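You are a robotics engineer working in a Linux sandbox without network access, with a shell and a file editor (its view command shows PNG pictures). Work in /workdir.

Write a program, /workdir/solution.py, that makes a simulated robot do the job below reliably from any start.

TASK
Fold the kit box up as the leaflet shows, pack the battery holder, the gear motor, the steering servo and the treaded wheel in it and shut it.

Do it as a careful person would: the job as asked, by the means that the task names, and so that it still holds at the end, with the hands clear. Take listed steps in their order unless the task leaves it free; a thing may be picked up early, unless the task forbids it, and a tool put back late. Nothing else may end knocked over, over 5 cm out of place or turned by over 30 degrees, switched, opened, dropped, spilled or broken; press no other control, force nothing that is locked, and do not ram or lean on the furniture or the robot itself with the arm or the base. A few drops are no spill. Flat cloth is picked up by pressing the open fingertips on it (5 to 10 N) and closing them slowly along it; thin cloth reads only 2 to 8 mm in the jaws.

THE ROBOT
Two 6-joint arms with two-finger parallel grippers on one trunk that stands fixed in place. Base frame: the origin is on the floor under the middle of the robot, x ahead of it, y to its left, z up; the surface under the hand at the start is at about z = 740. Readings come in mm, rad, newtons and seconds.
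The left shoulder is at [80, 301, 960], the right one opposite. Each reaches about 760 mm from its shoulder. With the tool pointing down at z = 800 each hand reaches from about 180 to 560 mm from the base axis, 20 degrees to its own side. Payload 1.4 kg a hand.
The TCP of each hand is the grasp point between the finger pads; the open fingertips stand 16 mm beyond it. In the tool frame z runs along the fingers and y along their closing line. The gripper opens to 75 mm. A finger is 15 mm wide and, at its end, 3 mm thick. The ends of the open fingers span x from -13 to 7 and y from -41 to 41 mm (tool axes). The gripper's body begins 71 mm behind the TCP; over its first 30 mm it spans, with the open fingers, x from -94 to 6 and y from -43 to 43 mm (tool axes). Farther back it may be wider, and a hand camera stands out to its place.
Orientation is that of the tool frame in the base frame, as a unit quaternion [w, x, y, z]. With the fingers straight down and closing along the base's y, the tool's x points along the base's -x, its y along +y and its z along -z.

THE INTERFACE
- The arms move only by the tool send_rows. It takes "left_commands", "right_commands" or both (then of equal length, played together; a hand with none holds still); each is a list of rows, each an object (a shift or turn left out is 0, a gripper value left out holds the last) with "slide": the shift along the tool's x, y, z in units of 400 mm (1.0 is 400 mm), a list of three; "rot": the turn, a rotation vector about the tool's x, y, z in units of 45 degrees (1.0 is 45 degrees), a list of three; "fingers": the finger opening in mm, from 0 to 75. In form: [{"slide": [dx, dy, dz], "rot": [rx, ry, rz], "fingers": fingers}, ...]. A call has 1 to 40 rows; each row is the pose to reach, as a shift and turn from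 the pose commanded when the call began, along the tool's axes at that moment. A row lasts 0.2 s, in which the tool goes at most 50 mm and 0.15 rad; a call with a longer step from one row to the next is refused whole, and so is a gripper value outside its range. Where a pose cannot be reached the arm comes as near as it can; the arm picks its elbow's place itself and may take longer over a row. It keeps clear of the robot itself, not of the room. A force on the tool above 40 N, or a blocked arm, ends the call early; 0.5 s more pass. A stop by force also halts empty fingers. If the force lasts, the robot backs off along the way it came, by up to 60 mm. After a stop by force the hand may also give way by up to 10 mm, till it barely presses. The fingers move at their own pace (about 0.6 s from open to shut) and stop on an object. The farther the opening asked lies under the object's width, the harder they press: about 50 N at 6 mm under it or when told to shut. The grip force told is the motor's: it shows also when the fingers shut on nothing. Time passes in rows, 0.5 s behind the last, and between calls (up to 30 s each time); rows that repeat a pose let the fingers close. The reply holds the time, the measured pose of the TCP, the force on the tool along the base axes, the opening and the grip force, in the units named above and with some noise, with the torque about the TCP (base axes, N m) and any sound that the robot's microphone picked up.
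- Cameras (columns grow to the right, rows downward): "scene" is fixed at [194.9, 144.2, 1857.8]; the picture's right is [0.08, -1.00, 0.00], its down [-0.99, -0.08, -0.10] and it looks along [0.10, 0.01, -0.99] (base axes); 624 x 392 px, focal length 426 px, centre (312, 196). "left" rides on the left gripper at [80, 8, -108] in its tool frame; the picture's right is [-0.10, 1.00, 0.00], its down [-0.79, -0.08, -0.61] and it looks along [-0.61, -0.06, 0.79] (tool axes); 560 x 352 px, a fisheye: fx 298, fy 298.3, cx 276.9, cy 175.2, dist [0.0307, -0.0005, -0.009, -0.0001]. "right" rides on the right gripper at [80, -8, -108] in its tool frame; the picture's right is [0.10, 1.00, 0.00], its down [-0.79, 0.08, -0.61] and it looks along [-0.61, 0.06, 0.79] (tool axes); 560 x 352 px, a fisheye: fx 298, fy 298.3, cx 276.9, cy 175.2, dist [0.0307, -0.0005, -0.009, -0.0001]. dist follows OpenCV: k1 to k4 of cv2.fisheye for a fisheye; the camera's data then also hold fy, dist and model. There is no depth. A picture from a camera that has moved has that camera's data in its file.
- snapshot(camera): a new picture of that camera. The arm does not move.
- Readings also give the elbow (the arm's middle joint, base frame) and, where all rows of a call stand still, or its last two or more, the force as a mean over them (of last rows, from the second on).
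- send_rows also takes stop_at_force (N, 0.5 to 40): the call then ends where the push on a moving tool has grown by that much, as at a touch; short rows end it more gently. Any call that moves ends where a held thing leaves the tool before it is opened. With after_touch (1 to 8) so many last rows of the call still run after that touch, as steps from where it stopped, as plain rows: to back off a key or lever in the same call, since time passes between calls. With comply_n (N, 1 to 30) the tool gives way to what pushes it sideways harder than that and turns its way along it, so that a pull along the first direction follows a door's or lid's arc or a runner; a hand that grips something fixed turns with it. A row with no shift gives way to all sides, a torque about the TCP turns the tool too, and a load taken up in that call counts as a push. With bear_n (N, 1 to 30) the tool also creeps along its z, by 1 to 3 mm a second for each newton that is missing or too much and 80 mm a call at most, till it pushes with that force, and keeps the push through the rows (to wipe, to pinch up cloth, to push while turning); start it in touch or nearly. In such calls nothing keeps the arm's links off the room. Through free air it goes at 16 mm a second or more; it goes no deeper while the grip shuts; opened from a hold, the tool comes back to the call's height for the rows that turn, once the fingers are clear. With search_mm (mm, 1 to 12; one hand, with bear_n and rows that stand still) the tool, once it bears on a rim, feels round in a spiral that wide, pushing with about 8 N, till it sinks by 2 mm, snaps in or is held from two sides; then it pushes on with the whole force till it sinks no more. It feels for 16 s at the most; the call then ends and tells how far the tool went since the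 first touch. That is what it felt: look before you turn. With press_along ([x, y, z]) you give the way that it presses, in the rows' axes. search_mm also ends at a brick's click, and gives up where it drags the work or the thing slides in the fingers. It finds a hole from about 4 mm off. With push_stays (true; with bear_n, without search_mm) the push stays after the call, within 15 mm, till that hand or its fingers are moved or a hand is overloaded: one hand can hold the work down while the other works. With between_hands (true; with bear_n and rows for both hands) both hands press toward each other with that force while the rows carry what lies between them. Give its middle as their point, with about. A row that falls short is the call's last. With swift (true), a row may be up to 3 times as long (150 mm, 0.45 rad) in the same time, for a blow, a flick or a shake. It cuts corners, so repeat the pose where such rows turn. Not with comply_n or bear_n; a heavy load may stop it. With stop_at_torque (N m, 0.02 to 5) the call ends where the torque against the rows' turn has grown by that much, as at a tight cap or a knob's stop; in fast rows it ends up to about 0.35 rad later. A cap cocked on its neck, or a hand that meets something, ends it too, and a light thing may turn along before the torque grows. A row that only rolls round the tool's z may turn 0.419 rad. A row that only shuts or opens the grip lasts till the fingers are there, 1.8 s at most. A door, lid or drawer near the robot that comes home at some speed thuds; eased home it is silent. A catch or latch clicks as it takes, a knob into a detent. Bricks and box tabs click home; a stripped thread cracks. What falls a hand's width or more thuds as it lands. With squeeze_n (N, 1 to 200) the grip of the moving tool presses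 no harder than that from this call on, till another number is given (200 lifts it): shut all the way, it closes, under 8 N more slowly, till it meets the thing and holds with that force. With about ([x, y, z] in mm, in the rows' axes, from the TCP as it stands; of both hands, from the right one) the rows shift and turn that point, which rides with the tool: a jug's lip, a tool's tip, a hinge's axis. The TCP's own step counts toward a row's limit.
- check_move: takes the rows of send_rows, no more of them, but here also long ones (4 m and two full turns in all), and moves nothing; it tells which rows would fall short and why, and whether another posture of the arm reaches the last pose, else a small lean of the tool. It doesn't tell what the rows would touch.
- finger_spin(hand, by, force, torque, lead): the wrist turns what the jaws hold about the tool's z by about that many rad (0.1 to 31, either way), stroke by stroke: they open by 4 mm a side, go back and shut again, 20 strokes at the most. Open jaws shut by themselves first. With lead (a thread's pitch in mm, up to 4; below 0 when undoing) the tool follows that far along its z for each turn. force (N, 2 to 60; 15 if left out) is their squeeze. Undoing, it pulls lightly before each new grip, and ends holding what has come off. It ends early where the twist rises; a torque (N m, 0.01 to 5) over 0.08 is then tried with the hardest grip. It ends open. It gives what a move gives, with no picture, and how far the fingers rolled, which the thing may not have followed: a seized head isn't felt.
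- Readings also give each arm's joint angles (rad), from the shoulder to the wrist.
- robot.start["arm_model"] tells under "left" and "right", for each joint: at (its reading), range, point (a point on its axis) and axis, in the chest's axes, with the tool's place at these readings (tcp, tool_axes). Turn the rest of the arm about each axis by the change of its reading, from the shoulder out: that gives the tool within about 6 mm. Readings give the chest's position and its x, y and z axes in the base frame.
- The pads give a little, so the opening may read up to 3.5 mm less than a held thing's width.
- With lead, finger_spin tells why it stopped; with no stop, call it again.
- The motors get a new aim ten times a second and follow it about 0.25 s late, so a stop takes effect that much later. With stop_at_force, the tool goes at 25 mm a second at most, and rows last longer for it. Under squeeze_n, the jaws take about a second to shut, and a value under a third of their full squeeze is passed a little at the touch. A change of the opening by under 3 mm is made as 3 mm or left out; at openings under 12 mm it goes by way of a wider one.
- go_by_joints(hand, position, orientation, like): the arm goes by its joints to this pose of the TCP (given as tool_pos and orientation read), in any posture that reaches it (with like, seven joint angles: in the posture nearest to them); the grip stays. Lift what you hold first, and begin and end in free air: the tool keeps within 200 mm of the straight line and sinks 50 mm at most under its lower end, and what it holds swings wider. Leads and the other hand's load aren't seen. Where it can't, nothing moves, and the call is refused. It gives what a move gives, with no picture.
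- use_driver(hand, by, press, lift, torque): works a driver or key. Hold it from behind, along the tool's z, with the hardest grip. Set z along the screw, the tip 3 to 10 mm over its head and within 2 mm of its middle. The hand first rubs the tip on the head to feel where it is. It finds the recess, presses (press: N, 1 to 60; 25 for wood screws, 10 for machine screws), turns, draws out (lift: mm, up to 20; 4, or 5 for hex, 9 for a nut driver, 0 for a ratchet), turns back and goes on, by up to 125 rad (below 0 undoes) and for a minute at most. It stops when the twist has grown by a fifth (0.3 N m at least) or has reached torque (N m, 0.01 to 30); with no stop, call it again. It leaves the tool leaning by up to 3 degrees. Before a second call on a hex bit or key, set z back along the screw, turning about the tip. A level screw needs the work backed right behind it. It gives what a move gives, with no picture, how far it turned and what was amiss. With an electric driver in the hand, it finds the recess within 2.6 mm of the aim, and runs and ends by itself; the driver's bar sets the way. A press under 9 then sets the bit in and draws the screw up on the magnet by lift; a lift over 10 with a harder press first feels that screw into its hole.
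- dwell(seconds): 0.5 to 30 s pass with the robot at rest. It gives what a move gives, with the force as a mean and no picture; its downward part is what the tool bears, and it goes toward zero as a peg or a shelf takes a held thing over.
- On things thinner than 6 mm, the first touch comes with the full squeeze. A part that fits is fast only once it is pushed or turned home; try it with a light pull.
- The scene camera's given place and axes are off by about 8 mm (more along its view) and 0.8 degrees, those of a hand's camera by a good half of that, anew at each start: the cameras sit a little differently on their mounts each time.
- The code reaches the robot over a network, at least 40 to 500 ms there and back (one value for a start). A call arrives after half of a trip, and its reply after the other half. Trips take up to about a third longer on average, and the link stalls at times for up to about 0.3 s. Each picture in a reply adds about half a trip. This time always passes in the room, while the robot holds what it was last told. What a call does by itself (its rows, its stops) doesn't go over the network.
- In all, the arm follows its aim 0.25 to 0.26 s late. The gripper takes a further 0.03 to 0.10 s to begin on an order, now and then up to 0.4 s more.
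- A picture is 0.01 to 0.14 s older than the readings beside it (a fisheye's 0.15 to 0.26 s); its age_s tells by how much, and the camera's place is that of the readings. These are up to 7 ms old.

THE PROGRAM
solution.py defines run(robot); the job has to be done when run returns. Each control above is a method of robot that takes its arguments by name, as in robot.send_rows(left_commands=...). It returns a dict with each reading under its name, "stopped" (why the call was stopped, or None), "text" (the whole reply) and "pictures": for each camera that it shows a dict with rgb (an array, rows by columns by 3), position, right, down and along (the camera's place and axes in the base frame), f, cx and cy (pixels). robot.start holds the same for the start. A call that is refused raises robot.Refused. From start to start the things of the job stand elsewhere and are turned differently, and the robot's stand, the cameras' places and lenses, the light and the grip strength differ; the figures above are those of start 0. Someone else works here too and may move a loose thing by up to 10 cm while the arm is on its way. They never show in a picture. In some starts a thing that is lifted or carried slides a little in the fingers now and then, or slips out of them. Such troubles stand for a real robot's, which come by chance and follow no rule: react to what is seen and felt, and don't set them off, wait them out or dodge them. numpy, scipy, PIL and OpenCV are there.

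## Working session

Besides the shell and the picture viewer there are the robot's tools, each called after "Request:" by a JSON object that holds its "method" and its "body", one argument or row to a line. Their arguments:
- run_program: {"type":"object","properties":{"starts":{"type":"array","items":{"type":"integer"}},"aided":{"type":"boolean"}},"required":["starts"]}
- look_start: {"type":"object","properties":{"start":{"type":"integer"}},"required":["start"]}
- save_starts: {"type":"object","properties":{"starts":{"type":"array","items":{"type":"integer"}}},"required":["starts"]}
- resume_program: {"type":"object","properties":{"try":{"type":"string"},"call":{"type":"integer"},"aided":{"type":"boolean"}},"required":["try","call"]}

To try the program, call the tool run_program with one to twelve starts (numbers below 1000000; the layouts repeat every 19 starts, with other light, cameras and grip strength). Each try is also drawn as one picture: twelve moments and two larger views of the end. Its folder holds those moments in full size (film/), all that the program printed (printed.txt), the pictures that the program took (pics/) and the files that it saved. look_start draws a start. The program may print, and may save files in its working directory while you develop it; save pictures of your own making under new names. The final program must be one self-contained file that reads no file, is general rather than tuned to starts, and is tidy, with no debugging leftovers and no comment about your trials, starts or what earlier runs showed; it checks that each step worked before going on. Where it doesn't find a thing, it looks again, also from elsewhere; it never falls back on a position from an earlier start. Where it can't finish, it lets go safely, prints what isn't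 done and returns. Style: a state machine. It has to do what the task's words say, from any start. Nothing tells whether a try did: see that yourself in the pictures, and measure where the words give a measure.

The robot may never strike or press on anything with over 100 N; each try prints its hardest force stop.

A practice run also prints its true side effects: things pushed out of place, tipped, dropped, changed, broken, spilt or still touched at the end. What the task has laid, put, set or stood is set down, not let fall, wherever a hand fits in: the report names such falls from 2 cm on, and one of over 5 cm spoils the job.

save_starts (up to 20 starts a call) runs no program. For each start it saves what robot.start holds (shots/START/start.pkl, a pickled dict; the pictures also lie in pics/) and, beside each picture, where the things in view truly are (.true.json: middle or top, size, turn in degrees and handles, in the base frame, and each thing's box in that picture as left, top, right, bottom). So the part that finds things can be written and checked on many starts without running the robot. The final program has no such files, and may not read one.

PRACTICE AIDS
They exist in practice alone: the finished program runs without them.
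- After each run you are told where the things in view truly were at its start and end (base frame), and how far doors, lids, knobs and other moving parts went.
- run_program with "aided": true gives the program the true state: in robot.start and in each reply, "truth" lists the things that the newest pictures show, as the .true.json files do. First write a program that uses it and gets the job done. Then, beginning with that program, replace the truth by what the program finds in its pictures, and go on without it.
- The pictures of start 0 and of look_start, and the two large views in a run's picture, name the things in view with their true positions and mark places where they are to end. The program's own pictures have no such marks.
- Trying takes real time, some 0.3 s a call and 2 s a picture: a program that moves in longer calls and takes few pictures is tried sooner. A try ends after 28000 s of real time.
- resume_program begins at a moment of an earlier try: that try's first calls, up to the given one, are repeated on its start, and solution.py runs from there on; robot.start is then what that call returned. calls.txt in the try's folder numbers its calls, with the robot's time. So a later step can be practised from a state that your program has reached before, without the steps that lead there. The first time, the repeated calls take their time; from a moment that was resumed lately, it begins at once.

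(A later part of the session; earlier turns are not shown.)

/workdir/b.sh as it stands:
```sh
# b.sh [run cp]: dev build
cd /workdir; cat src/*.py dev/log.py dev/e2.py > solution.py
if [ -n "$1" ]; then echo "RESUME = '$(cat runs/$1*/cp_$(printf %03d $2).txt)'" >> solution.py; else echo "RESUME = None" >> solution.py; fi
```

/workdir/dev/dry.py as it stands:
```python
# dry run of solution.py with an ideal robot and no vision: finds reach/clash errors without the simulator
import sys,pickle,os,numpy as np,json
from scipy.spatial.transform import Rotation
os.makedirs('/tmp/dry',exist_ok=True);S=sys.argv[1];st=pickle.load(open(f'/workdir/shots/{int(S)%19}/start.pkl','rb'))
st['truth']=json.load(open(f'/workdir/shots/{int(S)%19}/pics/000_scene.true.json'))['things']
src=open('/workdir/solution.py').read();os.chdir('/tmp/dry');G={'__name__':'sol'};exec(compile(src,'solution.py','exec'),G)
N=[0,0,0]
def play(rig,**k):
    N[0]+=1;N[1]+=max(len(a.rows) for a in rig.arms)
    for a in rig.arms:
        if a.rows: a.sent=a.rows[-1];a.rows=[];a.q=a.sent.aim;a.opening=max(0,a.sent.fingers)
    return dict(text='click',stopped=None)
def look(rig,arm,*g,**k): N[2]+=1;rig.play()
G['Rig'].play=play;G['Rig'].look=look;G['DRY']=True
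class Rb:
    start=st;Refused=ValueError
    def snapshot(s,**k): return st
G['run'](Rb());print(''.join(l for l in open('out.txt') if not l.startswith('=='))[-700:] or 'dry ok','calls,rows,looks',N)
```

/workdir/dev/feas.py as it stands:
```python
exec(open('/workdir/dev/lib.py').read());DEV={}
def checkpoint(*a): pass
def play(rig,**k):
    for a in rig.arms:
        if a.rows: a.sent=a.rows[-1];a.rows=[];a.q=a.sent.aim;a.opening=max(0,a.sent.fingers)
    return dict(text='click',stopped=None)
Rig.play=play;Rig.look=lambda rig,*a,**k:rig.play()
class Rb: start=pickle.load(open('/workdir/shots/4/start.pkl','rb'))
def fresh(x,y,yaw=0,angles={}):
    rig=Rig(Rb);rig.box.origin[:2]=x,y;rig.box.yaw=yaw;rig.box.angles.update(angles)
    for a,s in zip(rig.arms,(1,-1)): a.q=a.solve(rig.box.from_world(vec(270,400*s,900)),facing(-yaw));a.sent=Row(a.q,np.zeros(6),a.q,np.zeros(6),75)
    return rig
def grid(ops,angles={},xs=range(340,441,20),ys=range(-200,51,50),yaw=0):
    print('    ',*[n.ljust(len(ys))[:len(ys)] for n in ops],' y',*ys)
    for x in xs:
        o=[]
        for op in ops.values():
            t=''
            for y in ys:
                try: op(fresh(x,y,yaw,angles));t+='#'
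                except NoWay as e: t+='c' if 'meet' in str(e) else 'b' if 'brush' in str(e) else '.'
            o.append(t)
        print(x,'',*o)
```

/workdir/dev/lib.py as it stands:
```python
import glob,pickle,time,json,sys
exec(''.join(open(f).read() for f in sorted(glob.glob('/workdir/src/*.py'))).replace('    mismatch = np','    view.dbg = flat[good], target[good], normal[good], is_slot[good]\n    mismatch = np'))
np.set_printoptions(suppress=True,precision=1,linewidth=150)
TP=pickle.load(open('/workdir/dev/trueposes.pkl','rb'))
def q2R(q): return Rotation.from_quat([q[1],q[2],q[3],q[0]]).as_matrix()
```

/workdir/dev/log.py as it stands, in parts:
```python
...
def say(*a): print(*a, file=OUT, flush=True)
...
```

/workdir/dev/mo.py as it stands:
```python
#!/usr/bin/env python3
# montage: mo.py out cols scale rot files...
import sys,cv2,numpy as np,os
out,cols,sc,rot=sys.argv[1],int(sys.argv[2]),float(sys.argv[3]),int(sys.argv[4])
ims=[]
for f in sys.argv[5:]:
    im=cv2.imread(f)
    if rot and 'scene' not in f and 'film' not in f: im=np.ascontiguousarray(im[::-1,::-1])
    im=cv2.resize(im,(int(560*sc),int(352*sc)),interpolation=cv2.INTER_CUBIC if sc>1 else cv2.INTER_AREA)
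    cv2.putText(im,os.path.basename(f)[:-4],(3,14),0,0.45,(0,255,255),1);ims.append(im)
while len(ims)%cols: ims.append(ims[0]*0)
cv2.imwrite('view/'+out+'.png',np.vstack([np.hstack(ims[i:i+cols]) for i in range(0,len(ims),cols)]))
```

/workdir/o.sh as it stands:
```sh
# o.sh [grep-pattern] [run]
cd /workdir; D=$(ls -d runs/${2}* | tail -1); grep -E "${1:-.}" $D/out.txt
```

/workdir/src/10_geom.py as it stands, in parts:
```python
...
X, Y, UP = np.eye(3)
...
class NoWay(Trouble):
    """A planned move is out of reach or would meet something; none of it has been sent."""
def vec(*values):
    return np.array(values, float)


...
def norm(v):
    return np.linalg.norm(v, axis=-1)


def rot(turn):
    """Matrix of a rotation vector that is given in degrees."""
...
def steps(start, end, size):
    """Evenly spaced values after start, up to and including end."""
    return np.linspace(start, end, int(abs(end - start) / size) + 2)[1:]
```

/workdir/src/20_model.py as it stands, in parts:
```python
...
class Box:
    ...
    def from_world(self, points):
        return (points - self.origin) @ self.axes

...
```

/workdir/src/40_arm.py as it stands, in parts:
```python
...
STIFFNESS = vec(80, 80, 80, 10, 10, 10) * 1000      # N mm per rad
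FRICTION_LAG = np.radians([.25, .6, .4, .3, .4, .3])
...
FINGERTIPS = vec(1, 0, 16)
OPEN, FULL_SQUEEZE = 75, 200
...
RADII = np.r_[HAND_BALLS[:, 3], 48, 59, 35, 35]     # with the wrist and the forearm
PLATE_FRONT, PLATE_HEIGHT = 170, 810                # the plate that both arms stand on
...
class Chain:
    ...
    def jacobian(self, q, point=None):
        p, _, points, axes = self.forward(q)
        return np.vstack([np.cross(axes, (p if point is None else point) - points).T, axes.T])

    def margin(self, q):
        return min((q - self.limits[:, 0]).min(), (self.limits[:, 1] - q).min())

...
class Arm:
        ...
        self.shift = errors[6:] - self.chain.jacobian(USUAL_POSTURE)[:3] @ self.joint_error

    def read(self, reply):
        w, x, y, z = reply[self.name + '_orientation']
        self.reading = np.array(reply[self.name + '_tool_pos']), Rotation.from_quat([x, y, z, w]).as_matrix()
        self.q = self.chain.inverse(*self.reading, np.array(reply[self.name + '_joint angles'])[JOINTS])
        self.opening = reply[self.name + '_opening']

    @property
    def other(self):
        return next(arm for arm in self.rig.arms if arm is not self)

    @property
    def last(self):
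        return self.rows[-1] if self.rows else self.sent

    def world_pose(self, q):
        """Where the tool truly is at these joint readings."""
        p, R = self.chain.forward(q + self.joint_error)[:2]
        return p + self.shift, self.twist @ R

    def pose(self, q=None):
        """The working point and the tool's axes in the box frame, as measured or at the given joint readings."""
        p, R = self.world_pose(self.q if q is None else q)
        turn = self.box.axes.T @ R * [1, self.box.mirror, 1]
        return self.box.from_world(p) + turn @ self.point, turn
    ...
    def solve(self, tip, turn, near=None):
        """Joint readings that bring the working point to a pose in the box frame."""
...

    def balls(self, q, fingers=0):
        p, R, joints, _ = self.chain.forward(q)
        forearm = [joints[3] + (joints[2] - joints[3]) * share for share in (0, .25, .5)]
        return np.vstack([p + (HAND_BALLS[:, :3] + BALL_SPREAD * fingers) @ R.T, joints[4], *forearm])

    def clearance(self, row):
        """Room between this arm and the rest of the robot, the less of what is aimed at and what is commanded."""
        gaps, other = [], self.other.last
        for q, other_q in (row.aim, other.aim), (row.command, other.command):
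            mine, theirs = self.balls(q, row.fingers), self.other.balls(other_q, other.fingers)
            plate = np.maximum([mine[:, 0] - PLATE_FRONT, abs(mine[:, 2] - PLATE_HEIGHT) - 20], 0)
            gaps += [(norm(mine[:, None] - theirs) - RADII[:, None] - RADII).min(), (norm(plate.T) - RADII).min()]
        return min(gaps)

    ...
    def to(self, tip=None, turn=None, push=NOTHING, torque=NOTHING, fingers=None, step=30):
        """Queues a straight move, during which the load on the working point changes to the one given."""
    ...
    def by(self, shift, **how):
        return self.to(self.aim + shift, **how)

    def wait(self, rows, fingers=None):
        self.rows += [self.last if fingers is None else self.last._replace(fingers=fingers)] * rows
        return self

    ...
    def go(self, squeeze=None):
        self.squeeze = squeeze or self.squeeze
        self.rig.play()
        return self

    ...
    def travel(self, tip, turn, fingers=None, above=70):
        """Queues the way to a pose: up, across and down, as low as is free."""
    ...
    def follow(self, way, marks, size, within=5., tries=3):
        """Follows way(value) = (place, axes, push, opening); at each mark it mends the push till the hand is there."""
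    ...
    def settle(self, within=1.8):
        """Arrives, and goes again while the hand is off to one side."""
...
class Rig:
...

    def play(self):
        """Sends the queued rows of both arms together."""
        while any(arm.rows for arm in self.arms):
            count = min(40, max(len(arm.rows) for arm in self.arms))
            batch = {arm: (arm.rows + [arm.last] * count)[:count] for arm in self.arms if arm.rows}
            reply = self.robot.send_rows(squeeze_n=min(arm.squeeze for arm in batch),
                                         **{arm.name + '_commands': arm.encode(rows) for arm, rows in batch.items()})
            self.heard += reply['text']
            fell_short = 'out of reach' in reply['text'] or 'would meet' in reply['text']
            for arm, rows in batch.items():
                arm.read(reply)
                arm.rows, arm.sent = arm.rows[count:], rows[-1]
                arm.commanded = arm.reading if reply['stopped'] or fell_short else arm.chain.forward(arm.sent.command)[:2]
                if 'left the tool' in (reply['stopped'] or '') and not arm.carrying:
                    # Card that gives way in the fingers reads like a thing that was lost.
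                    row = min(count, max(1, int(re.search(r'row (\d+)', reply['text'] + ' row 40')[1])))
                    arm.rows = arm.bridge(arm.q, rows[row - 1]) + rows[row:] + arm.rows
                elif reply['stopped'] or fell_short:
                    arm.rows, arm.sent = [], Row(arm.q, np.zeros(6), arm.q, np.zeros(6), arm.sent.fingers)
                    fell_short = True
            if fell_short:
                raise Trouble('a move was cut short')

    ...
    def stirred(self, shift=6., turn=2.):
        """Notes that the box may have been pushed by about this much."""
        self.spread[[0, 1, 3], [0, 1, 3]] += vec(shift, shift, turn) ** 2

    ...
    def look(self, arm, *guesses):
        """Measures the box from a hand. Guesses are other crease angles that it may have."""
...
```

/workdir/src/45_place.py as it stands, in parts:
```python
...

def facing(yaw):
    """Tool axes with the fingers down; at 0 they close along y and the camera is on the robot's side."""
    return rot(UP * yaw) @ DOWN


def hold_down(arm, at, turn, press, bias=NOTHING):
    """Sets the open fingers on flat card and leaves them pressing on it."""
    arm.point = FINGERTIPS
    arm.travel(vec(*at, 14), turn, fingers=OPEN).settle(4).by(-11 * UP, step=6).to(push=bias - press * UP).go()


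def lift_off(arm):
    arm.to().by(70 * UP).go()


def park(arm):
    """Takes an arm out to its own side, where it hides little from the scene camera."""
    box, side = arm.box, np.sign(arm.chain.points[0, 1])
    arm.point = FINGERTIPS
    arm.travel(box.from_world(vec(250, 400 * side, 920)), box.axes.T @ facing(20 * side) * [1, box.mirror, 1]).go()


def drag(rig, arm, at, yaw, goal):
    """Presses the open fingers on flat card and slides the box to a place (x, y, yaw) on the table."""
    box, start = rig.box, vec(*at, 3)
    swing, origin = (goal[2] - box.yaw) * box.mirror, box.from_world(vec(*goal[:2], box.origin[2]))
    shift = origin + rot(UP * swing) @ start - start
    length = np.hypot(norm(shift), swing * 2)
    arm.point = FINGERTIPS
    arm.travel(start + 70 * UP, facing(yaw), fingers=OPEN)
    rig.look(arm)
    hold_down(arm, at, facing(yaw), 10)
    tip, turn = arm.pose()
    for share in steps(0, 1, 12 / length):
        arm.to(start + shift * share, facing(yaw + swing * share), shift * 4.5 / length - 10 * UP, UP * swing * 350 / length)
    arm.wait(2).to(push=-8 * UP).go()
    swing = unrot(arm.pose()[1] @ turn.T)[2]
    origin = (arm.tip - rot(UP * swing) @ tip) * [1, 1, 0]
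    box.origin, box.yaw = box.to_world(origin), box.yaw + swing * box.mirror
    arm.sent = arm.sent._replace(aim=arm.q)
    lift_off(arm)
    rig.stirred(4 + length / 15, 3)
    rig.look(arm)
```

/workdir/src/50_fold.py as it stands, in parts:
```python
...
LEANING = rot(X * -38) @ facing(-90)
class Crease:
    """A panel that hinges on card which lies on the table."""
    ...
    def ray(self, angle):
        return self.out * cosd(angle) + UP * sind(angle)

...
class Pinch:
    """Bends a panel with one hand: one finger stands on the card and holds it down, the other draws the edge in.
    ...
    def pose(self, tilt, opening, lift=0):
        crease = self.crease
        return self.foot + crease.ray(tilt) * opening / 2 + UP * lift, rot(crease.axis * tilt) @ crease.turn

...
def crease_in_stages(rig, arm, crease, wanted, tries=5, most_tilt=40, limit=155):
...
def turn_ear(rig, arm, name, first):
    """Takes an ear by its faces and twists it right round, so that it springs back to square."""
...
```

```bash
cd /workdir
python3 - <<'E'
s=open('/workdir/src/45_place.py').read()
a=s.index('def drag'); s=s[:a]+'''def drag(rig, goal):
    """Presses the shut fingers of both hands on flat card and slides the box to a place (x, y, yaw)."""
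    box = rig.box
    swing = (goal[2] - box.yaw) * box.mirror
    shift = box.from_world(vec(*goal[:2], box.origin[2])) + rot(UP * swing) @ MIDDLE - MIDDLE

    def way(spot, share):
        return rot(UP * swing * share) @ (vec(*spot, 3) - MIDDLE) + MIDDLE + shift * share

    def hold(arm, spots):
        for tilt, spot in product((0, 20, 35), spots):
            outward = (way(spot, .5) - box.from_world(arm.chain.points[0])) * [1, 1, 0]
            turn = rot(np.cross(outward, UP) / norm(outward) * tilt) @ facing(0)
            if all(arm.reaches(way(spot, share), turn) for share in (0, .5, 1)):
                return spot, turn
        raise NoWay('the %s hand cannot slide the box there' % arm.name)

    rear, fore = rig.rear, rig.fore
    holds = {rear: hold(rear, product((0, 60, -60), (260, 200, 150))), fore: hold(fore, product((-30, -60, 10), (-35, 20)))}
    for arm, (spot, turn) in holds.items():
        arm.travel(way(spot, 0) + 70 * UP, turn, fingers=OPEN)
        rig.look(arm)
    for arm, (spot, turn) in holds.items():
        arm.to(way(spot, 0) + 12 * UP, fingers=0).by(-12 * UP, step=6).to(push=-10 * UP)
    rig.play()
    for share in steps(0, 1, 14 / (norm(shift) + abs(swing) * 3.5)):
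        for arm, (spot, turn) in holds.items():
            speed = (way(spot, share) - way(spot, share - .01)) * 100
            ahead = speed / max(norm(speed), 15)
            arm.to(way(spot, share) + 9 * ahead, push=4.3 * ahead - 10 * UP)
        for arm in holds:
            arm.wait(len(arm.other.rows) - len(arm.rows))
    for arm in holds:
        arm.wait(2).to(push=-8 * UP).to().by(70 * UP).wait(1, fingers=OPEN)
    rig.play()
    box.origin[:2], box.yaw = goal[:2], goal[2]
    rig.stirred(8, 3)
    rig.look(fore)


'''
s=s.replace('def facing','MIDDLE = vec(0, 70, 0)      # of the blank\n\n\ndef facing')
open('/workdir/src/45_place.py','w').write(s)
s=open('/workdir/src/40_arm.py').read()
s=s.replace('''    def balls(self''','''    def reaches(self, tip, turn, fingers=0):
        """Whether the arm has room to spare at this pose, so that it can also push there."""
        try:
            q = self.solve(tip, turn)
        except NoWay:
            return False
        return self.chain.margin(q) > .08 and self.off_plate(self.balls(q, fingers)) > 15

    @staticmethod
    def off_plate(balls):
        return (norm(np.maximum([balls[:, 0] - PLATE_FRONT, abs(balls[:, 2] - PLATE_HEIGHT) - 20], 0).T) - RADII).min()

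    def balls(self''')
s=s.replace('''            plate = np.maximum([mine[:, 0] - PLATE_FRONT, abs(mine[:, 2] - PLATE_HEIGHT) - 20], 0)
''','').replace("(norm(plate.T) - RADII).min()]","self.off_plate(mine)]")
s=s.replace('''    def play(self):''','''    @property
    def rear(self):
        """The arm on the lid's side."""
        return self.arms[self.box.mirror < 0]

    @property
    def fore(self):
        return self.rear.other

    def play(self):''')
open('/workdir/src/40_arm.py','w').write(s)
E
cat > dev/e2.py <<'E'
def main(robot, rig):
    L, R = rig.arms; box = rig.box
    box.angles.update(top=80, inner=99); box.doubt = {}
    drag(rig, (385, -160, 10))
    checkpoint(rig, 'dragged')
    park(R)
    hold_down(L, (0, 265), LEANING, 22)
    for n in '-+': turn_ear(rig, R, 'back ear' + n, 20)
    park(R); lift_off(L)
    checkpoint(rig, 'ears')
    for name, at, out, yaw in ('wing+', (82.5, 220), X, -90), ('wing-', (-82.5, 220), -X, -90), ('flap', (-20, 282.5), Y, 0):
        crease_in_stages(rig, L, Crease(box, name, at, out, 38.7, yaw), 95, 3, 40, 178)
E
sh b.sh 060 158; python3 dev/dry.py 3 | tail -5
```

```text
    self.add(aim, first.load + load * share, first.fingers + spread * share)
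    raise NoWay('the %s arm would meet the robot' % self.name)
sol.NoWay: the left arm would meet the robot

 calls,rows,looks [68, 730, 14]
```

```bash
cd /workdir; cat /tmp/dry/out.txt | tail -12
```

```text
== CP 158 wing-
== CP 158 flap
t call last):
    try: main(robot, obj)
    crease_in_stages(rig, L, Crease(box, name, at, out, 38.7, yaw), 95, 3, 40, 178)
    end = Pinch(arm, crease, most_tilt).bend(limit)
    self.lean(tilt, OPEN, on_table).go()
    return self.arm.to(*self.pose(tilt, opening), -press * UP - draw * crease.out, torque, **how)
    self.add(aim, first.load + load * share, first.fingers + spread * share)
    raise NoWay('the %s arm would meet the robot' % self.name)
sol.NoWay: the left arm would meet the robot
```

```bash
cd /workdir; sed -i "s/in ('wing+', (82.5, 220), X, -90), ('wing-', (-82.5, 220), -X, -90), ('flap', (-20, 282.5), Y, 0):/in ('flap', (40, 282.5), Y, 0), ('wing+', (82.5, 220), X, -90), ('wing-', (-82.5, 220), -X, -90):/" dev/e2.py; sh b.sh 060 158; python3 dev/dry.py 3 | tail -5
```

```text
dry ok calls,rows,looks [88, 933, 17]
```

Request:
{"method": "resume_program", "body": {
  "try": "060_start3",
  "call": 158,
  "aided": true
}}

```text
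start 3: the program ran to its end; ended at 460 s after 36 calls; force stops 1, the hardest at 51 N; side effects: none; picture: runs/062_start3/film.png
truly, at the start (base frame, mm): kit box middle [357.0, -132.0, 741.0], turned -9.0 degrees; battery holder middle [438.0, -417.0, 749.0], turned 53.0 degrees; kit box inside top [357.0, -130.0, 743.0], turned -9.0 degrees; gear motor middle [441.0, 262.0, 749.0], turned -70.0 degrees; steering servo middle [284.0, 199.0, 749.0], turned -140.0 degrees; treaded wheel middle [612.0, -343.0, 749.0], turned 178.0 degrees; kit box left lid wing middle [291.0, 91.0, 741.0], turned to 0.0 degrees (shut 90.0, open 0.0); kit box left back ear middle [265.0, -11.0, 741.0], turned to 0.0 degrees (shut 90.0, open 0.0); kit box lid middle [390.0, 72.0, 741.0], turned to 0.0 degrees (shut 90.0, open 0.0); kit box back wall middle [374.0, -27.0, 741.0], turned to -0.0 degrees (shut 90.0, open 0.0); kit box lid flap middle [405.0, 167.0, 741.0], turned to 0.0 degrees (shut 90.0, open 0.0); kit box left side middle [248.0, -114.0, 741.0], turned to 0.0 degrees (shut 90.0, open 0.0); kit box right lid wing middle [489.0, 59.0, 741.0], turned to 0.0 degrees (shut 90.0, open 0.0); kit box right back ear middle [483.0, -45.0, 741.0], turned to 0.0 degrees (shut 90.0, open 0.0); kit box right side middle [466.0, -149.0, 741.0], turned to 0.0 degrees (shut 90.0, open 0.0); kit box left front ear middle [231.0, -220.0, 741.0], turned to -0.0 degrees (shut 90.0, open 0.0)
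truly, at the end (base frame, mm): kit box middle [392.0, -158.0, 742.0], turned 4.0 degrees; battery holder middle [438.0, -417.0, 749.0], turned 53.0 degrees; kit box inside top [392.0, -156.0, 743.0], turned 4.0 degrees; gear motor middle [441.0, 262.0, 749.0], turned -70.0 degrees; steering servo middle [284.0, 199.0, 749.0], turned -140.0 degrees; treaded wheel middle [612.0, -343.0, 749.0], turned 178.0 degrees; kit box lid flap middle [373.0, 141.0, 752.0], turned to 33.7 degrees (shut 90.0, open 0.0); kit box lid middle [379.0, 48.0, 741.0], turned to -0.0 degrees (shut 90.0, open 0.0); kit box right lid wing middle [479.0, 57.0, 742.0], turned to 0.1 degrees (shut 90.0, open 0.0); kit box left lid wing middle [279.0, 45.0, 742.0], turned to 0.1 degrees (shut 90.0, open 0.0); kit box back wall middle [385.0, -52.0, 742.0], turned to -0.0 degrees (shut 90.0, open 0.0); kit box right back ear middle [447.0, -73.0, 766.0], turned to 84.4 degrees (shut 90.0, open 0.0); kit box left back ear middle [327.0, -81.0, 766.0], turned to 84.9 degrees (shut 90.0, open 0.0); kit box left front ear middle [339.0, -240.0, 766.0], turned to 89.9 degrees (shut 90.0, open 0.0); kit box wall top middle [397.0, -236.0, 790.0], turned to 79.9 degrees (shut 90.0, open 0.0); kit box leaflet middle [661.0, 14.0, 873.0], turned -72.0 degrees
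truly, parts that move: kit box left lid wing turns from 90 (shut) to 0 (open) degrees: 0 at the start, 0 to 0.1 on the way, 0.1 at the end; kit box left back ear turns from 90 (shut) to 0 (open) degrees: 0 at the start, -11.2 to 136.6 on the way, 84.9 at the end; kit box lid turns from 90 (shut) to 0 (open) degrees: 0 at the start, 0 to 2.3 on the way, -0 at the end; kit box back wall turns from 90 (shut) to 0 (open) degrees: -0 at the start, -3.6 to 1.1 on the way, -0 at the end; kit box lid flap turns from 90 (shut) to 0 (open) degrees: 0 at the start, 0 to 33.7 on the way, 33.7 at the end; kit box left side turns from 90 (shut) to 0 (open) degrees: 0 at the start, 0 to 89.9 on the way, 88.6 at the end; kit box right lid wing turns from 90 (shut) to 0 (open) degrees: 0 at the start, 0 to 0.1 on the way, 0.1 at the end; kit box right back ear turns from 90 (shut) to 0 (open) degrees: 0 at the start, -23.5 to 139.2 on the way, 84.4 at the end
```

```bash
cd /workdir; sh o.sh '^[^#]'
```

```text
L160 l drag 108/1.00/6331 d0,0,-1 r0,0,0 boxerr-2,-9,-0
L162 r drag 200/0.83/6213 d0,-2,3 r0,0,-0 boxerr-2,-8,-0
*164 l drag -74,227,73 e3,-1,3 r0,0,0 F0,1,2 o75 box=389,-154,742,4,0
L165 r drag 250/0.87/8268 d2,1,0 r0,0,6 boxerr-1,-8,0
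== CP 165 dragged
L170 r turn_ear 120/0.98/10604 d1,-1,-2 r-1,0,-0 boxerr-1,-7,0
*172 r turn_ear -77,113,33 e-3,0,-1 r0,0,-0 F2,2,0 o14 be-=7
*173 r turn_ear -77,113,33 e-1,1,-1 r0,1,0 F-2,0,-2 o3/54 be-=19 box=387,-155,743,4,1
*175 r turn_ear -52,78,35 e-2,2,-1 r0,1,-1 F2,1,1 o2/55 back=-2 be-=90 lid=2
*176 r turn_ear -52,78,75 e-1,1,0 r0,0,0 F0,-1,1 o20 be-=85
L178 r turn_ear 187/0.97/18155 d0,1,-1 r0,0,1 boxerr-1,-6,-0
*180 r turn_ear 74,120,33 e1,5,-2 r1,0,-0 F-7,-2,1 o14 back=-0 be+=8 lid=0
*181 r turn_ear 74,120,33 e-3,4,-2 r0,1,-0 F-2,-1,0 o3/55 be+=21 box=391,-155,743,4,1
*183 r turn_ear 44,78,36 e-1,1,-3 r0,0,0 F-5,-3,2 o2/55 be+=89
*184 r turn_ear 44,78,76 e-2,1,-5 r0,0,0 F-3,-2,1 o20 be+=85
== CP 186 ears
L188 l crease_in_stages 111/0.88/4046 d0,2,0 r0,-1,-1 boxerr-4,-7,-1
== CP 188 flap
*193 l bend 40,289,1 e1,-3,1 r0,0,-0 F-1,-1,-26 o70/12 box=392,-153,742,5,0
   ! send_rows ['stops so far: 1, the hardest at 51 N', 'stopped in row 16 (left hand): the force on the tool passed its limit at 51 N (the readings are from after the stop); the commanded pose is now the measured o
*194 l bend 45,276,27 e0,0,0 r0,0,0 F-1,1,-2 o50 box=392,-158,741,4,0 flap=34
Traceback (most recent call last):
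<run_path>.Trouble: a move was cut short
```

```bash
cd /workdir; sh o.sh | grep -E "^.(18[7-9]|19)"; tail -4 runs/062*/calls.txt | cut -c1-250; grep -A22 "CP.*wing" runs/03[3-6]*/out.txt | cut -d- -f2- | head -40
```

```text
#187 l crease_in_stages 40,301,26 e-2,1,1 r0,0,0 F0,0,-1 o75 
L188 l crease_in_stages 111/0.88/4046 d0,2,0 r0,-1,-1 boxerr-4,-7,-1
#189 l bend 40,289,9 e-2,1,-2 r0,0,-0 F0,0,-1 o75 
#190 l bend 40,289,9 e2,-2,1 r0,0,-0 F2,0,1 o75 
#191 l bend 40,289,9 e1,-1,1 r0,0,-0 F-1,1,-0 o75 
#192 l bend 40,289,1 e-3,3,-5 r1,0,0 F-2,4,-23 o75 
*193 l bend 40,289,1 e1,-3,1 r0,0,-0 F-1,-1,-26 o70/12 box=392,-153,742,5,0
*194 l bend 45,276,27 e0,0,0 r0,0,0 F-1,1,-2 o50 box=392,-158,741,4,0 flap=34
191 447.9 s send_rows
192 449.7 s send_rows
193 455.5 s send_rows
194 459.6 s send_rows
runs/034_start3/out.txt:== CP 64 ['wing+']
#65 l bend 89,220,9 e0,1,-1 r0,0,0 F-1,1,-0 o75 
#66 l bend 89,220,2 e-1,0,-8 r0,0,0 F1,0,-23 o75 
#67 l bend 89,220,2 e-5,-1,-2 r0,1,-0 F-4,2,-25 o74/12 
*68 l bend 73,220,21 e-12,-2,-6 r0,2,-0 F-5,2,-24 o55/7 w+=76
*69 l bend 80,220,27 e-10,2,-6 r1,2,-0 F2,2,-25 o74 w+=36
#70 l bend 80,220,75 e-1,1,-1 r0,0,-0 F6,-3,-0 o75 
#71 l crease_in_stages 101,220,49 e0,-1,1 r0,0,-0 F0,0,-1 o75 
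L72 l crease_in_stages 129/0.94/12744 d-1,-1,-8 r0,0,1 boxerr-4,-3,-0 w+ 37~2(36)
runs/034_start3/out.txt:== CP 72 ['wing+']
#73 l bend 83,220,13 e1,1,0 r0,0,-0 F0,0,-1 o75 
*74 l bend 83,220,5 e-2,0,-7 r0,1,0 F1,0,-24 o75 w+=34
#75 l bend 83,220,5 e-2,-1,-3 r1,0,0 F-4,2,-26 o69/12 
*76 l bend 53,220,3 e-4,2,-1 r2,0,0 F-1,1,-25 o19/21 w+=172
*77 l bend 83,220,5 e-40,5,3 r4,7,0 F10,2,-28 o74 box=393,-134,742,-6,0
*78 l bend 83,220,32 e-1,2,-2 r0,0,0 F3,-1,0 o75 box=418,-134,742,-5,0 w+=102
*79 l crease_in_stages 101,220,67 e1,0,-2 r0,0,0 F-1,0,-1 o75 w+=98
L80 l crease_in_stages 61/0.54/12888 d-31,-6,-6 r1,1,-1 boxerr21,-2,0 w+ 66~12(98)
runs/034_start3/out.txt:== CP 80 ['wing+']
#81 l bend 72,220,22 e-1,1,-1 r0,0,0 F1,-1,-1 o75 
#82 l bend 72,220,14 e-9,2,-8 r0,2,0 F0,1,-27 o74 
#83 l bend 72,220,14 e-7,-1,-6 r1,2,-0 F-3,0,-26 o66 
*84 l bend 45,220,3 e-5,1,2 r2,0,0 F-2,1,-26 o17/3 w+=172
   ! send_rows ['stops so far: 1, the hardest at 69 N', 'stopped in row 4 (left hand): the force on the tool passed its limit at 69 N (the readings are from after the stop); the commanded pose is now the measured on
*85 l bend 39,220,12 e0,0,0 r0,0,0 F-2,1,-4 o46 box=420,-134,742,-5,0 w+=104
Traceback (most recent call last):
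<run_path>.Trouble: a move was cut short
```

```bash
cd /workdir; cat > dev/t17.py <<'E'
exec(open('/workdir/dev/feas.py').read())
def show(rig,arm,cr):
    p=Pinch(arm,cr,40)
    for t in 0,20,30,35,40:
        try:
            q=arm.solve(*p.pose(t,50)); J=arm.chain.jacobian(q); A=np.linalg.inv(J.T)[:3]*STIFFNESS*FRICTION_LAG
            print(t,np.degrees(q).round(),'margin %.2f'%arm.chain.margin(q),'fric force',np.linalg.norm(A,axis=0).round(1))
        except NoWay as e: print(t,e)
rig=fresh(392,-158,4);show(rig,rig.arms[0],Crease(rig.box,'flap',(40,282.5),Y,38.7,0));print(np.degrees(rig.arms[0].chain.limits).T.round())
rig=fresh(381,-133,-6);show(rig,rig.arms[1],Crease(rig.box,'side-',(-86.5,-50),-X,47.5,90))
E
python3 dev/t17.py
```

```text
0 [24. 49. 86. 45. 90. 28.] margin 0.76 fric force [0.8 3.3 3.7 0.2 0.  0.1]
20 [ 31.  60.  65.  66. 106.  37.] margin 0.39 fric force [0.7 4.1 5.  0.3 0.  0.1]
30 [ 34.  70.  49.  80. 113.  42.] margin 0.13 fric force [0.7 5.5 7.1 0.4 0.  0.1]
35 a pose is beyond the joints of the left arm
40 a pose is out of reach
[[-148.  -88.    2.  -88.    2. -118.]
 [ 173.  118.  175.   88.  178.  118.]]
0 [ 36.  25. 130.  24.  90. -48.] margin 0.78 fric force [1.2 3.6 2.5 0.2 0.  0.2]
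20 [ 29.  37. 111.  48.  79. -57.] margin 0.69 fric force [1.  3.2 2.9 0.2 0.1 0.2]
30 [ 26.  45. 100.  61.  74. -61.] margin 0.47 fric force [1.  3.2 3.2 0.2 0.1 0.1]
35 [ 25.  49.  94.  67.  73. -64.] margin 0.36 fric force [0.9 3.2 3.4 0.2 0.1 0.1]
40 [ 24.  54.  88.  74.  71. -66.] margin 0.25 fric force [0.9 3.3 3.6 0.2 0.1 0.1]
```

```bash
cd /workdir; ls runs/062*/film; dev/mo.py b 2 1 0 $(ls runs/062*/film/* | tail -2)
```

```text
00_355s.png
01_355s.png
02_375s.png
03_375s.png
04_397s.png
05_397s.png
06_424s.png
07_424s.png
08_447s.png
09_447s.png
10_460s.png
11_460s.png
```

```bash
cd /workdir
cat > dev/e2.py <<'E'
def main(robot, rig):
    L, R = rig.arms; box = rig.box
    drag(rig, (400, -90, 4)); park(R)
    for name, at, out, yaw in ('flap', (20, 282.5), Y, 0), ('wing+', (82.5, 220), X, -90), ('wing-', (-82.5, 220), -X, -90):
        crease_in_stages(rig, L, Crease(box, name, at, out, 38.7, yaw), 90, 3, 38, 178)
E
sh b.sh 062 186; python3 dev/dry.py 3 | tail -5
```

```text
dry ok calls,rows,looks [51, 505, 12]
```

Request:
{"method": "resume_program", "body": {
  "try": "062_start3",
  "call": 186,
  "aided": true
}}

```text
start 3: the program ran to its end; ended at 644 s after 79 calls; force stops 0; side effects: none; picture: runs/063_start3/film.png
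truly, at the start (base frame, mm): kit box middle [357.0, -132.0, 741.0], turned -9.0 degrees; battery holder middle [438.0, -417.0, 749.0], turned 53.0 degrees; kit box inside top [357.0, -130.0, 743.0], turned -9.0 degrees; gear motor middle [441.0, 262.0, 749.0], turned -70.0 degrees; steering servo middle [284.0, 199.0, 749.0], turned -140.0 degrees; treaded wheel middle [612.0, -343.0, 749.0], turned 178.0 degrees; kit box left lid wing middle [291.0, 91.0, 741.0], turned to 0.0 degrees (shut 90.0, open 0.0); kit box left back ear middle [265.0, -11.0, 741.0], turned to 0.0 degrees (shut 90.0, open 0.0); kit box lid middle [390.0, 72.0, 741.0], turned to 0.0 degrees (shut 90.0, open 0.0); kit box back wall middle [374.0, -27.0, 741.0], turned to -0.0 degrees (shut 90.0, open 0.0); kit box lid flap middle [405.0, 167.0, 741.0], turned to 0.0 degrees (shut 90.0, open 0.0); kit box left side middle [248.0, -114.0, 741.0], turned to 0.0 degrees (shut 90.0, open 0.0); kit box right lid wing middle [489.0, 59.0, 741.0], turned to 0.0 degrees (shut 90.0, open 0.0); kit box right back ear middle [483.0, -45.0, 741.0], turned to 0.0 degrees (shut 90.0, open 0.0); kit box right side middle [466.0, -149.0, 741.0], turned to 0.0 degrees (shut 90.0, open 0.0); kit box left front ear middle [231.0, -220.0, 741.0], turned to -0.0 degrees (shut 90.0, open 0.0)
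truly, at the end (base frame, mm): kit box middle [401.0, -79.0, 742.0], turned 7.0 degrees; battery holder middle [438.0, -417.0, 749.0], turned 53.0 degrees; kit box inside top [401.0, -77.0, 743.0], turned 7.0 degrees; gear motor middle [441.0, 262.0, 749.0], turned -70.0 degrees; steering servo middle [277.0, 205.0, 749.0], turned -129.0 degrees; treaded wheel middle [612.0, -343.0, 749.0], turned 178.0 degrees; kit box left lid wing middle [296.0, 119.0, 760.0], turned to 99.3 degrees (shut 90.0, open 0.0); kit box lid middle [374.0, 126.0, 741.0], turned to 0.0 degrees (shut 90.0, open 0.0); kit box lid flap middle [365.0, 199.0, 761.0], turned to 97.8 degrees (shut 90.0, open 0.0); kit box left back ear middle [331.0, -7.0, 766.0], turned to 84.7 degrees (shut 90.0, open 0.0); kit box back wall middle [387.0, 26.0, 742.0], turned to -0.0 degrees (shut 90.0, open 0.0); kit box right lid wing middle [453.0, 139.0, 760.0], turned to 95.7 degrees (shut 90.0, open 0.0); kit box right back ear middle [450.0, 9.0, 766.0], turned to 84.2 degrees (shut 90.0, open 0.0); kit box left side middle [315.0, -90.0, 766.0], turned to 88.6 degrees (shut 90.0, open 0.0); kit box right side middle [487.0, -68.0, 766.0], turned to 88.6 degrees (shut 90.0, open 0.0); kit box inner wall middle [411.0, -153.0, 767.0], turned to 99.1 degrees (shut 90.0, open 0.0)
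truly, parts that move: kit box left lid wing turns from 90 (shut) to 0 (open) degrees: 0 at the start, 0 to 172 on the way, 99.3 at the end; kit box left back ear turns from 90 (shut) to 0 (open) degrees: 0 at the start, -11.2 to 136.6 on the way, 84.7 at the end; kit box lid turns from 90 (shut) to 0 (open) degrees: 0 at the start, 0 to 2.3 on the way, 0 at the end; kit box back wall turns from 90 (shut) to 0 (open) degrees: -0 at the start, -3.6 to 1.1 on the way, -0 at the end; kit box lid flap turns from 90 (shut) to 0 (open) degrees: 0 at the start, 0 to 172 on the way, 97.8 at the end; kit box left side turns from 90 (shut) to 0 (open) degrees: 0 at the start, 0 to 89.9 on the way, 88.6 at the end; kit box right lid wing turns from 90 (shut) to 0 (open) degrees: 0 at the start, 0 to 172 on the way, 95.7 at the end; kit box right back ear turns from 90 (shut) to 0 (open) degrees: 0 at the start, -23.5 to 139.2 on the way, 84.2 at the end
```

```bash
cd /workdir; sh o.sh '^[^#]'
```

```text
L188 l drag 141/0.99/3366 d0,3,-0 r0,0,-1 boxerr-5,-8,-1
L190 r drag 217/0.91/6154 d-4,0,2 r0,0,-1 boxerr-2,-8,-1
*191 l drag 0,260,3 e-1,1,-2 r0,0,0 F-1,0,-10 o0/38 box=392,-155,741,5,0
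*192 l drag 18,339,73 e1,1,2 r0,0,-0 F0,1,1 o75 box=406,-86,741,7,0 servo=278,205,749,-129,0
L193 r drag 213/0.88/6738 d-5,4,-0 r0,0,-2 boxerr-2,-7,-1
L196 l crease_in_stages 153/0.97/2796 d0,0,0 r0,0,0 boxerr-2,-7,-1
== CP 196 flap
*199 l bend 20,289,1 e1,-3,0 r0,0,-0 F-1,-2,-25 o69/12 box=406,-84,742,7,0
*200 l bend 20,274,20 e2,-2,-2 r1,-1,-0 F1,-3,-28 o53/8 flap=68
*201 l bend 20,284,22 e3,5,1 r2,-1,-1 F-2,2,-26 o74 flap=33
L204 l crease_in_stages 195/1.00/2615 d-2,1,-5 r1,1,0 boxerr-3,-8,-1 flap 35~2(33)
== CP 204 flap
*208 l bend 20,253,3 e1,-6,2 r0,-1,-1 F-1,0,-23 o16/16 flap=172
*209 l bend 20,278,21 e2,-13,-2 r-3,-1,0 F0,3,-26 o74 flap=93
*210 l bend 20,278,64 e1,0,-1 r0,0,0 F-2,1,1 o75 box=406,-80,742,7,0
L212 l crease_in_stages 159/0.71/3503 d2,1,-4 r0,0,0 boxerr-5,-10,-0 flap 81~2(92)
== CP 212 flap
*216 l bend 20,241,4 e0,-4,4 r0,0,-1 F-2,0,-24 o23/1 flap=172
*217 l bend 20,261,20 e2,-5,-0 r-1,0,-0 F-1,3,-26 o74 flap=98
L220 l crease_in_stages 174/0.77/3245 d-3,-2,-6 r0,0,-0 boxerr-1,-9,-0 flap 83~2(98)
== CP 220 flap
L222 l crease_in_stages 100/0.76/13462 d-2,0,2 r-1,-1,1 boxerr0,-9,-0 flap 92~2(98)
== CP 222 wing+
*227 l bend 74,220,20 e-5,-2,-4 r0,1,-0 F-7,1,-23 o55/9 w+=66
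*228 l bend 84,220,22 e-1,2,-3 r1,0,0 F0,0,-26 o74 w+=31
L231 l crease_in_stages 105/0.81/15023 d-2,-1,-6 r0,1,-0 boxerr-1,-9,-0 w+ 28~2(31)
== CP 231 wing+
*235 l bend 54,220,3 e-10,2,0 r1,2,-0 F-2,1,-25 o12/4 w+=172
*236 l bend 79,220,22 e-13,3,-3 r1,3,0 F2,2,-26 o74 w+=96
*237 l bend 79,220,66 e1,0,1 r0,0,0 F1,-1,-0 o75 box=408,-79,742,6,0
L239 l crease_in_stages 141/0.92/18186 d-4,0,-7 r0,0,0 boxerr0,-8,1 w+ 105~10(96)
== CP 239 wing+
L241 l crease_in_stages 125/0.91/17330 d2,0,1 r0,0,-0 boxerr-1,-9,1 w+ 94~4(96)
== CP 241 wing-
*244 l bend -89,220,1 e4,0,1 r0,-1,-0 F2,2,-26 o67/12 box=406,-80,742,7,0
*245 l bend -74,220,20 e5,1,-1 r0,0,-0 F3,0,-27 o54/8 w-=66
*246 l bend -84,220,22 e0,-1,1 r0,0,0 F-2,1,-24 o74 w-=30
L249 l crease_in_stages 146/0.95/16093 d-4,1,-3 r0,2,0 boxerr-2,-7,-0 w- 29~2(30)
== CP 249 wing-
*253 l bend -54,220,3 e10,0,4 r0,-2,0 F1,2,-24 o15/14 w-=172
*254 l bend -79,220,21 e18,-2,-2 r-1,-4,-1 F0,-1,-26 o74 box=404,-80,742,7,0 w-=94
*255 l bend -79,220,65 e0,1,1 r0,0,0 F-1,0,-1 o75 box=402,-79,741,7,0
L257 l crease_in_stages 154/0.90/15436 d-2,2,-3 r-1,1,-1 boxerr1,-7,0 w- 65~11(94)
== CP 257 wing-
*261 l bend -46,220,3 e5,1,4 r0,-1,-0 F1,2,-25 o18/2 w-=172
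*262 l bend -69,220,22 e7,-2,-1 r-1,-2,-0 F-1,2,-25 o74 w-=99
L265 l crease_in_stages 154/0.94/16197 d0,1,-3 r0,0,-0 boxerr0,-8,0 w- 82~10(99)
== CP 265 wing-
```

```bash
cd /workdir
sed -i 's/def hold_down(arm, at, turn, press, bias=NOTHING):/def hold_down(arm, at, turn, press, bias=NOTHING, fingers=OPEN):/; s/arm.travel(vec(\*at, 14), turn, fingers=OPEN)/arm.travel(vec(*at, 14), turn, fingers)/' src/45_place.py
cat > dev/e2.py <<'E'
def main(robot, rig):
    L, R = rig.arms; box = rig.box
    box.angles.update({'flap': 97, 'wing-': 97, 'wing+': 97}); box.doubt = {}
    lid = Crease(box, 'lid', (0, 129.5), Y, 153, 0)
    def hand(a):
        tilt = min(a, 25)
        return lid.hinge + lid.ray(a) * 153 + lid.ray(90 + tilt) * 12, rot(lid.axis * tilt) @ lid.turn, lid.ray(a + 90) * min(a / 8, 1.5) - lid.ray(a) * min(a / 3, 3), 0
    L.travel(hand(0)[0] + 45 * UP, lid.turn, fingers=40); rig.look(L)
    hold_down(R, (0, -15), rot(X * 38) @ facing(0), 15, fingers=0)
    L.by(-45 * UP).wait(2, fingers=0).go()
    checkpoint(rig, 'gripped')
    L.follow(hand, [0, 20, 40, 60], 5)
    L.to(*hand(40)[:2]).to(*hand(25)[:2]).go()
    L.wait(2, fingers=40).go()
    L.by(lid.ray(115) * 45).wait(5).go()
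    L.wait(20).go()
    checkpoint(rig, 'ajar')
E
sh b.sh 063 265; python3 dev/dry.py 3 | tail -5
```

```text
dry ok calls,rows,looks [11, 91, 1]
```

Request:
{"method": "resume_program", "body": {
  "try": "063_start3",
  "call": 265,
  "aided": true
}}

```text
start 3: the program ran to its end; ended at 671 s after 12 calls; force stops 0; side effects: kit box roll is still touched; picture: runs/064_start3/film.png
truly, at the start (base frame, mm): kit box middle [357.0, -132.0, 741.0], turned -9.0 degrees; battery holder middle [438.0, -417.0, 749.0], turned 53.0 degrees; kit box inside top [357.0, -130.0, 743.0], turned -9.0 degrees; gear motor middle [441.0, 262.0, 749.0], turned -70.0 degrees; steering servo middle [284.0, 199.0, 749.0], turned -140.0 degrees; treaded wheel middle [612.0, -343.0, 749.0], turned 178.0 degrees; kit box left lid wing middle [291.0, 91.0, 741.0], turned to 0.0 degrees (shut 90.0, open 0.0); kit box left back ear middle [265.0, -11.0, 741.0], turned to 0.0 degrees (shut 90.0, open 0.0); kit box lid middle [390.0, 72.0, 741.0], turned to 0.0 degrees (shut 90.0, open 0.0); kit box back wall middle [374.0, -27.0, 741.0], turned to -0.0 degrees (shut 90.0, open 0.0); kit box lid flap middle [405.0, 167.0, 741.0], turned to 0.0 degrees (shut 90.0, open 0.0); kit box left side middle [248.0, -114.0, 741.0], turned to 0.0 degrees (shut 90.0, open 0.0); kit box right lid wing middle [489.0, 59.0, 741.0], turned to 0.0 degrees (shut 90.0, open 0.0); kit box right back ear middle [483.0, -45.0, 741.0], turned to 0.0 degrees (shut 90.0, open 0.0); kit box right side middle [466.0, -149.0, 741.0], turned to 0.0 degrees (shut 90.0, open 0.0); kit box left front ear middle [231.0, -220.0, 741.0], turned to -0.0 degrees (shut 90.0, open 0.0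)
truly, at the end (base frame, mm): kit box middle [402.0, -80.0, 742.0], turned 7.0 degrees; battery holder middle [438.0, -417.0, 749.0], turned 53.0 degrees; kit box inside top [401.0, -78.0, 743.0], turned 7.0 degrees; gear motor middle [441.0, 262.0, 749.0], turned -70.0 degrees; steering servo middle [277.0, 205.0, 749.0], turned -129.0 degrees; treaded wheel middle [612.0, -343.0, 749.0], turned 178.0 degrees; kit box inner wall middle [411.0, -154.0, 766.0], turned to 88.4 degrees (shut 90.0, open 0.0); kit box front wall middle [412.0, -161.0, 766.0], turned to 89.4 degrees (shut 90.0, open 0.0); kit box wall top middle [411.0, -157.0, 789.0], turned to 90.7 degrees (shut 90.0, open 0.0); kit box lid flap middle [368.0, 187.0, 807.0], turned to 90.9 degrees (shut 90.0, open 0.0); kit box right front ear middle [468.0, -150.0, 766.0], turned to 89.6 degrees (shut 90.0, open 0.0); kit box left front ear middle [354.0, -165.0, 766.0], turned to 89.6 degrees (shut 90.0, open 0.0); kit box right side middle [488.0, -69.0, 766.0], turned to 89.2 degrees (shut 90.0, open 0.0); kit box left side middle [315.0, -90.0, 766.0], turned to 89.2 degrees (shut 90.0, open 0.0); kit box lid middle [376.0, 121.0, 765.0], turned to 17.9 degrees (shut 90.0, open 0.0); kit box right back ear middle [451.0, 8.0, 766.0], turned to 84.2 degrees (shut 90.0, open 0.0)
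truly, parts that move: kit box left lid wing turns from 90 (shut) to 0 (open) degrees: 0 at the start, 0 to 172 on the way, 99.3 at the end; kit box left back ear turns from 90 (shut) to 0 (open) degrees: 0 at the start, 0 to 85 on the way, 84.7 at the end; kit box lid turns from 90 (shut) to 0 (open) degrees: 0 at the start, 0 to 50.7 on the way, 17.9 at the end; kit box back wall turns from 90 (shut) to 0 (open) degrees: -0 at the start, -0.1 to -0 on the way, -0 at the end; kit box lid flap turns from 90 (shut) to 0 (open) degrees: 0 at the start, 0 to 172 on the way, 90.9 at the end; kit box left side turns from 90 (shut) to 0 (open) degrees: 0 at the start, 0 to 89.2 on the way, 89.2 at the end; kit box right lid wing turns from 90 (shut) to 0 (open) degrees: 0 at the start, 0 to 172 on the way, 95.7 at the end; kit box right back ear turns from 90 (shut) to 0 (open) degrees: 0 at the start, 0 to 84.6 on the way, 84.2 at the end
```

```bash
cd /workdir; sh o.sh
```

```text
#266 l main 0,283,58 e1,0,1 r0,0,-0 F0,-1,-1 o40 
L267 l main 136/0.95/2652 d-1,-1,-0 r0,0,-0 boxerr0,-8,0
#268 r hold_down 0,-15,14 e0,-1,1 r0,0,0 F-1,0,-0 o0/39 
*269 r hold_down 0,-15,3 e0,-1,6 r-1,0,-0 F1,-1,-20 o0/38 inner=92 top=88
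*270 l main -1,282,13 e-1,1,-1 r0,0,-0 F0,0,-1 o2/55 flap=90 inner=90 top=89
== CP 270 gripped
*271 l follow 0,269,65 e0,-1,2 r-1,0,-0 F4,-6,-1 o2/55 lid=9
*272 l follow 0,242,111 e1,2,2 r1,0,-0 F3,-6,-1 o2/55 flap=80 lid=21
*273 l follow 0,201,145 e2,2,-1 r1,0,-0 F3,-7,-2 o2/55 flap=59 lid=51
*274 l main 0,263,77 e1,2,-0 r0,0,-0 F0,-1,-0 o2/55 flap=91 lid=23
*275 l main 0,263,77 e1,2,-0 r0,0,-0 F0,0,-0 o40 lid=18
#276 l main 0,244,118 e3,-1,0 r0,0,-0 F0,-1,1 o40 
#277 l main 0,244,118 e3,-2,1 r0,0,-0 F-1,1,1 o40 
== CP 277 ajar
```

```bash
cd /workdir
cat > dev/e2.py <<'E'
def st(tag=''):
    if 'DRY' in globals(): return
    say('   ', tag, *[TRUE[n] for n in ('back', 'lid', 'flap', 'wing-', 'wing+')])
def main(robot, rig):
    L, R = rig.arms; box = rig.box
    lid = Crease(box, 'back', (0, 81.6), Y, 47.9, 0)
    def hand(total):
        back = np.interp(total, [18, 50, 128], [0, 12, 90]); tilt = np.interp(total, [18, 70], [-52, -28])
        corner = lid.hinge + lid.ray(back) * 47.9 + lid.ray(total) * 153 + 2 * lid.ray(total - 90)
        tip = corner - lid.ray(max(total, 103 + tilt)) * 24
        return tip, rot(lid.axis * tilt) @ lid.turn, lid.ray(total + 90) * np.interp(total, [18, 40], [0, 1.5]), 0
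    R.to().by(15 * UP).to(vec(0, 0, 14), rot(X * 30) @ facing(0)).by(-11 * UP, step=6).to(push=-15 * UP).go()
    L.point = FINGERTIPS - 2 * Y
    tip, turn = hand(11)[:2]
    L.travel(tip + 40 * Y, turn, fingers=0, above=120).settle(3).to(tip)
    L.follow(hand, [11, 50, 90, 120], 6); st()
    checkpoint(rig, 'half')
    R.to().by(vec(0, -35, 60)).to(vec(0, -110, 75), rot(X * 48) @ facing(0)).go()
    L.follow(hand, [120, 140, 158], 5); st()
    checkpoint(rig, 'nearly')
    R.to(vec(0, -56, 84), push=2 * Y, step=10).go(); st()
    for a in 162, 166, 170:
        L.to(*hand(a)[:3]); R.by(vec(0, -2, -8))
    L.go(); st()
    R.to().by(-60 * Y).go()
    L.follow(hand, [170, 180], 4); st()
    for f in 8, 18:
        L.to(push=vec(0, -f * .3, -f)).wait(2).go(); st(f)
    checkpoint(rig, 'pressed')
    L.to().by(6 * UP, step=2).go(); st()
    L.by(15 * UP, step=3).wait(10).go(); st()
    L.wait(30).go(); st()
E
sh b.sh 064 277; python3 dev/dry.py 3 | tail -8
```

```text
dry ok calls,rows,looks [17, 143, 0]
```

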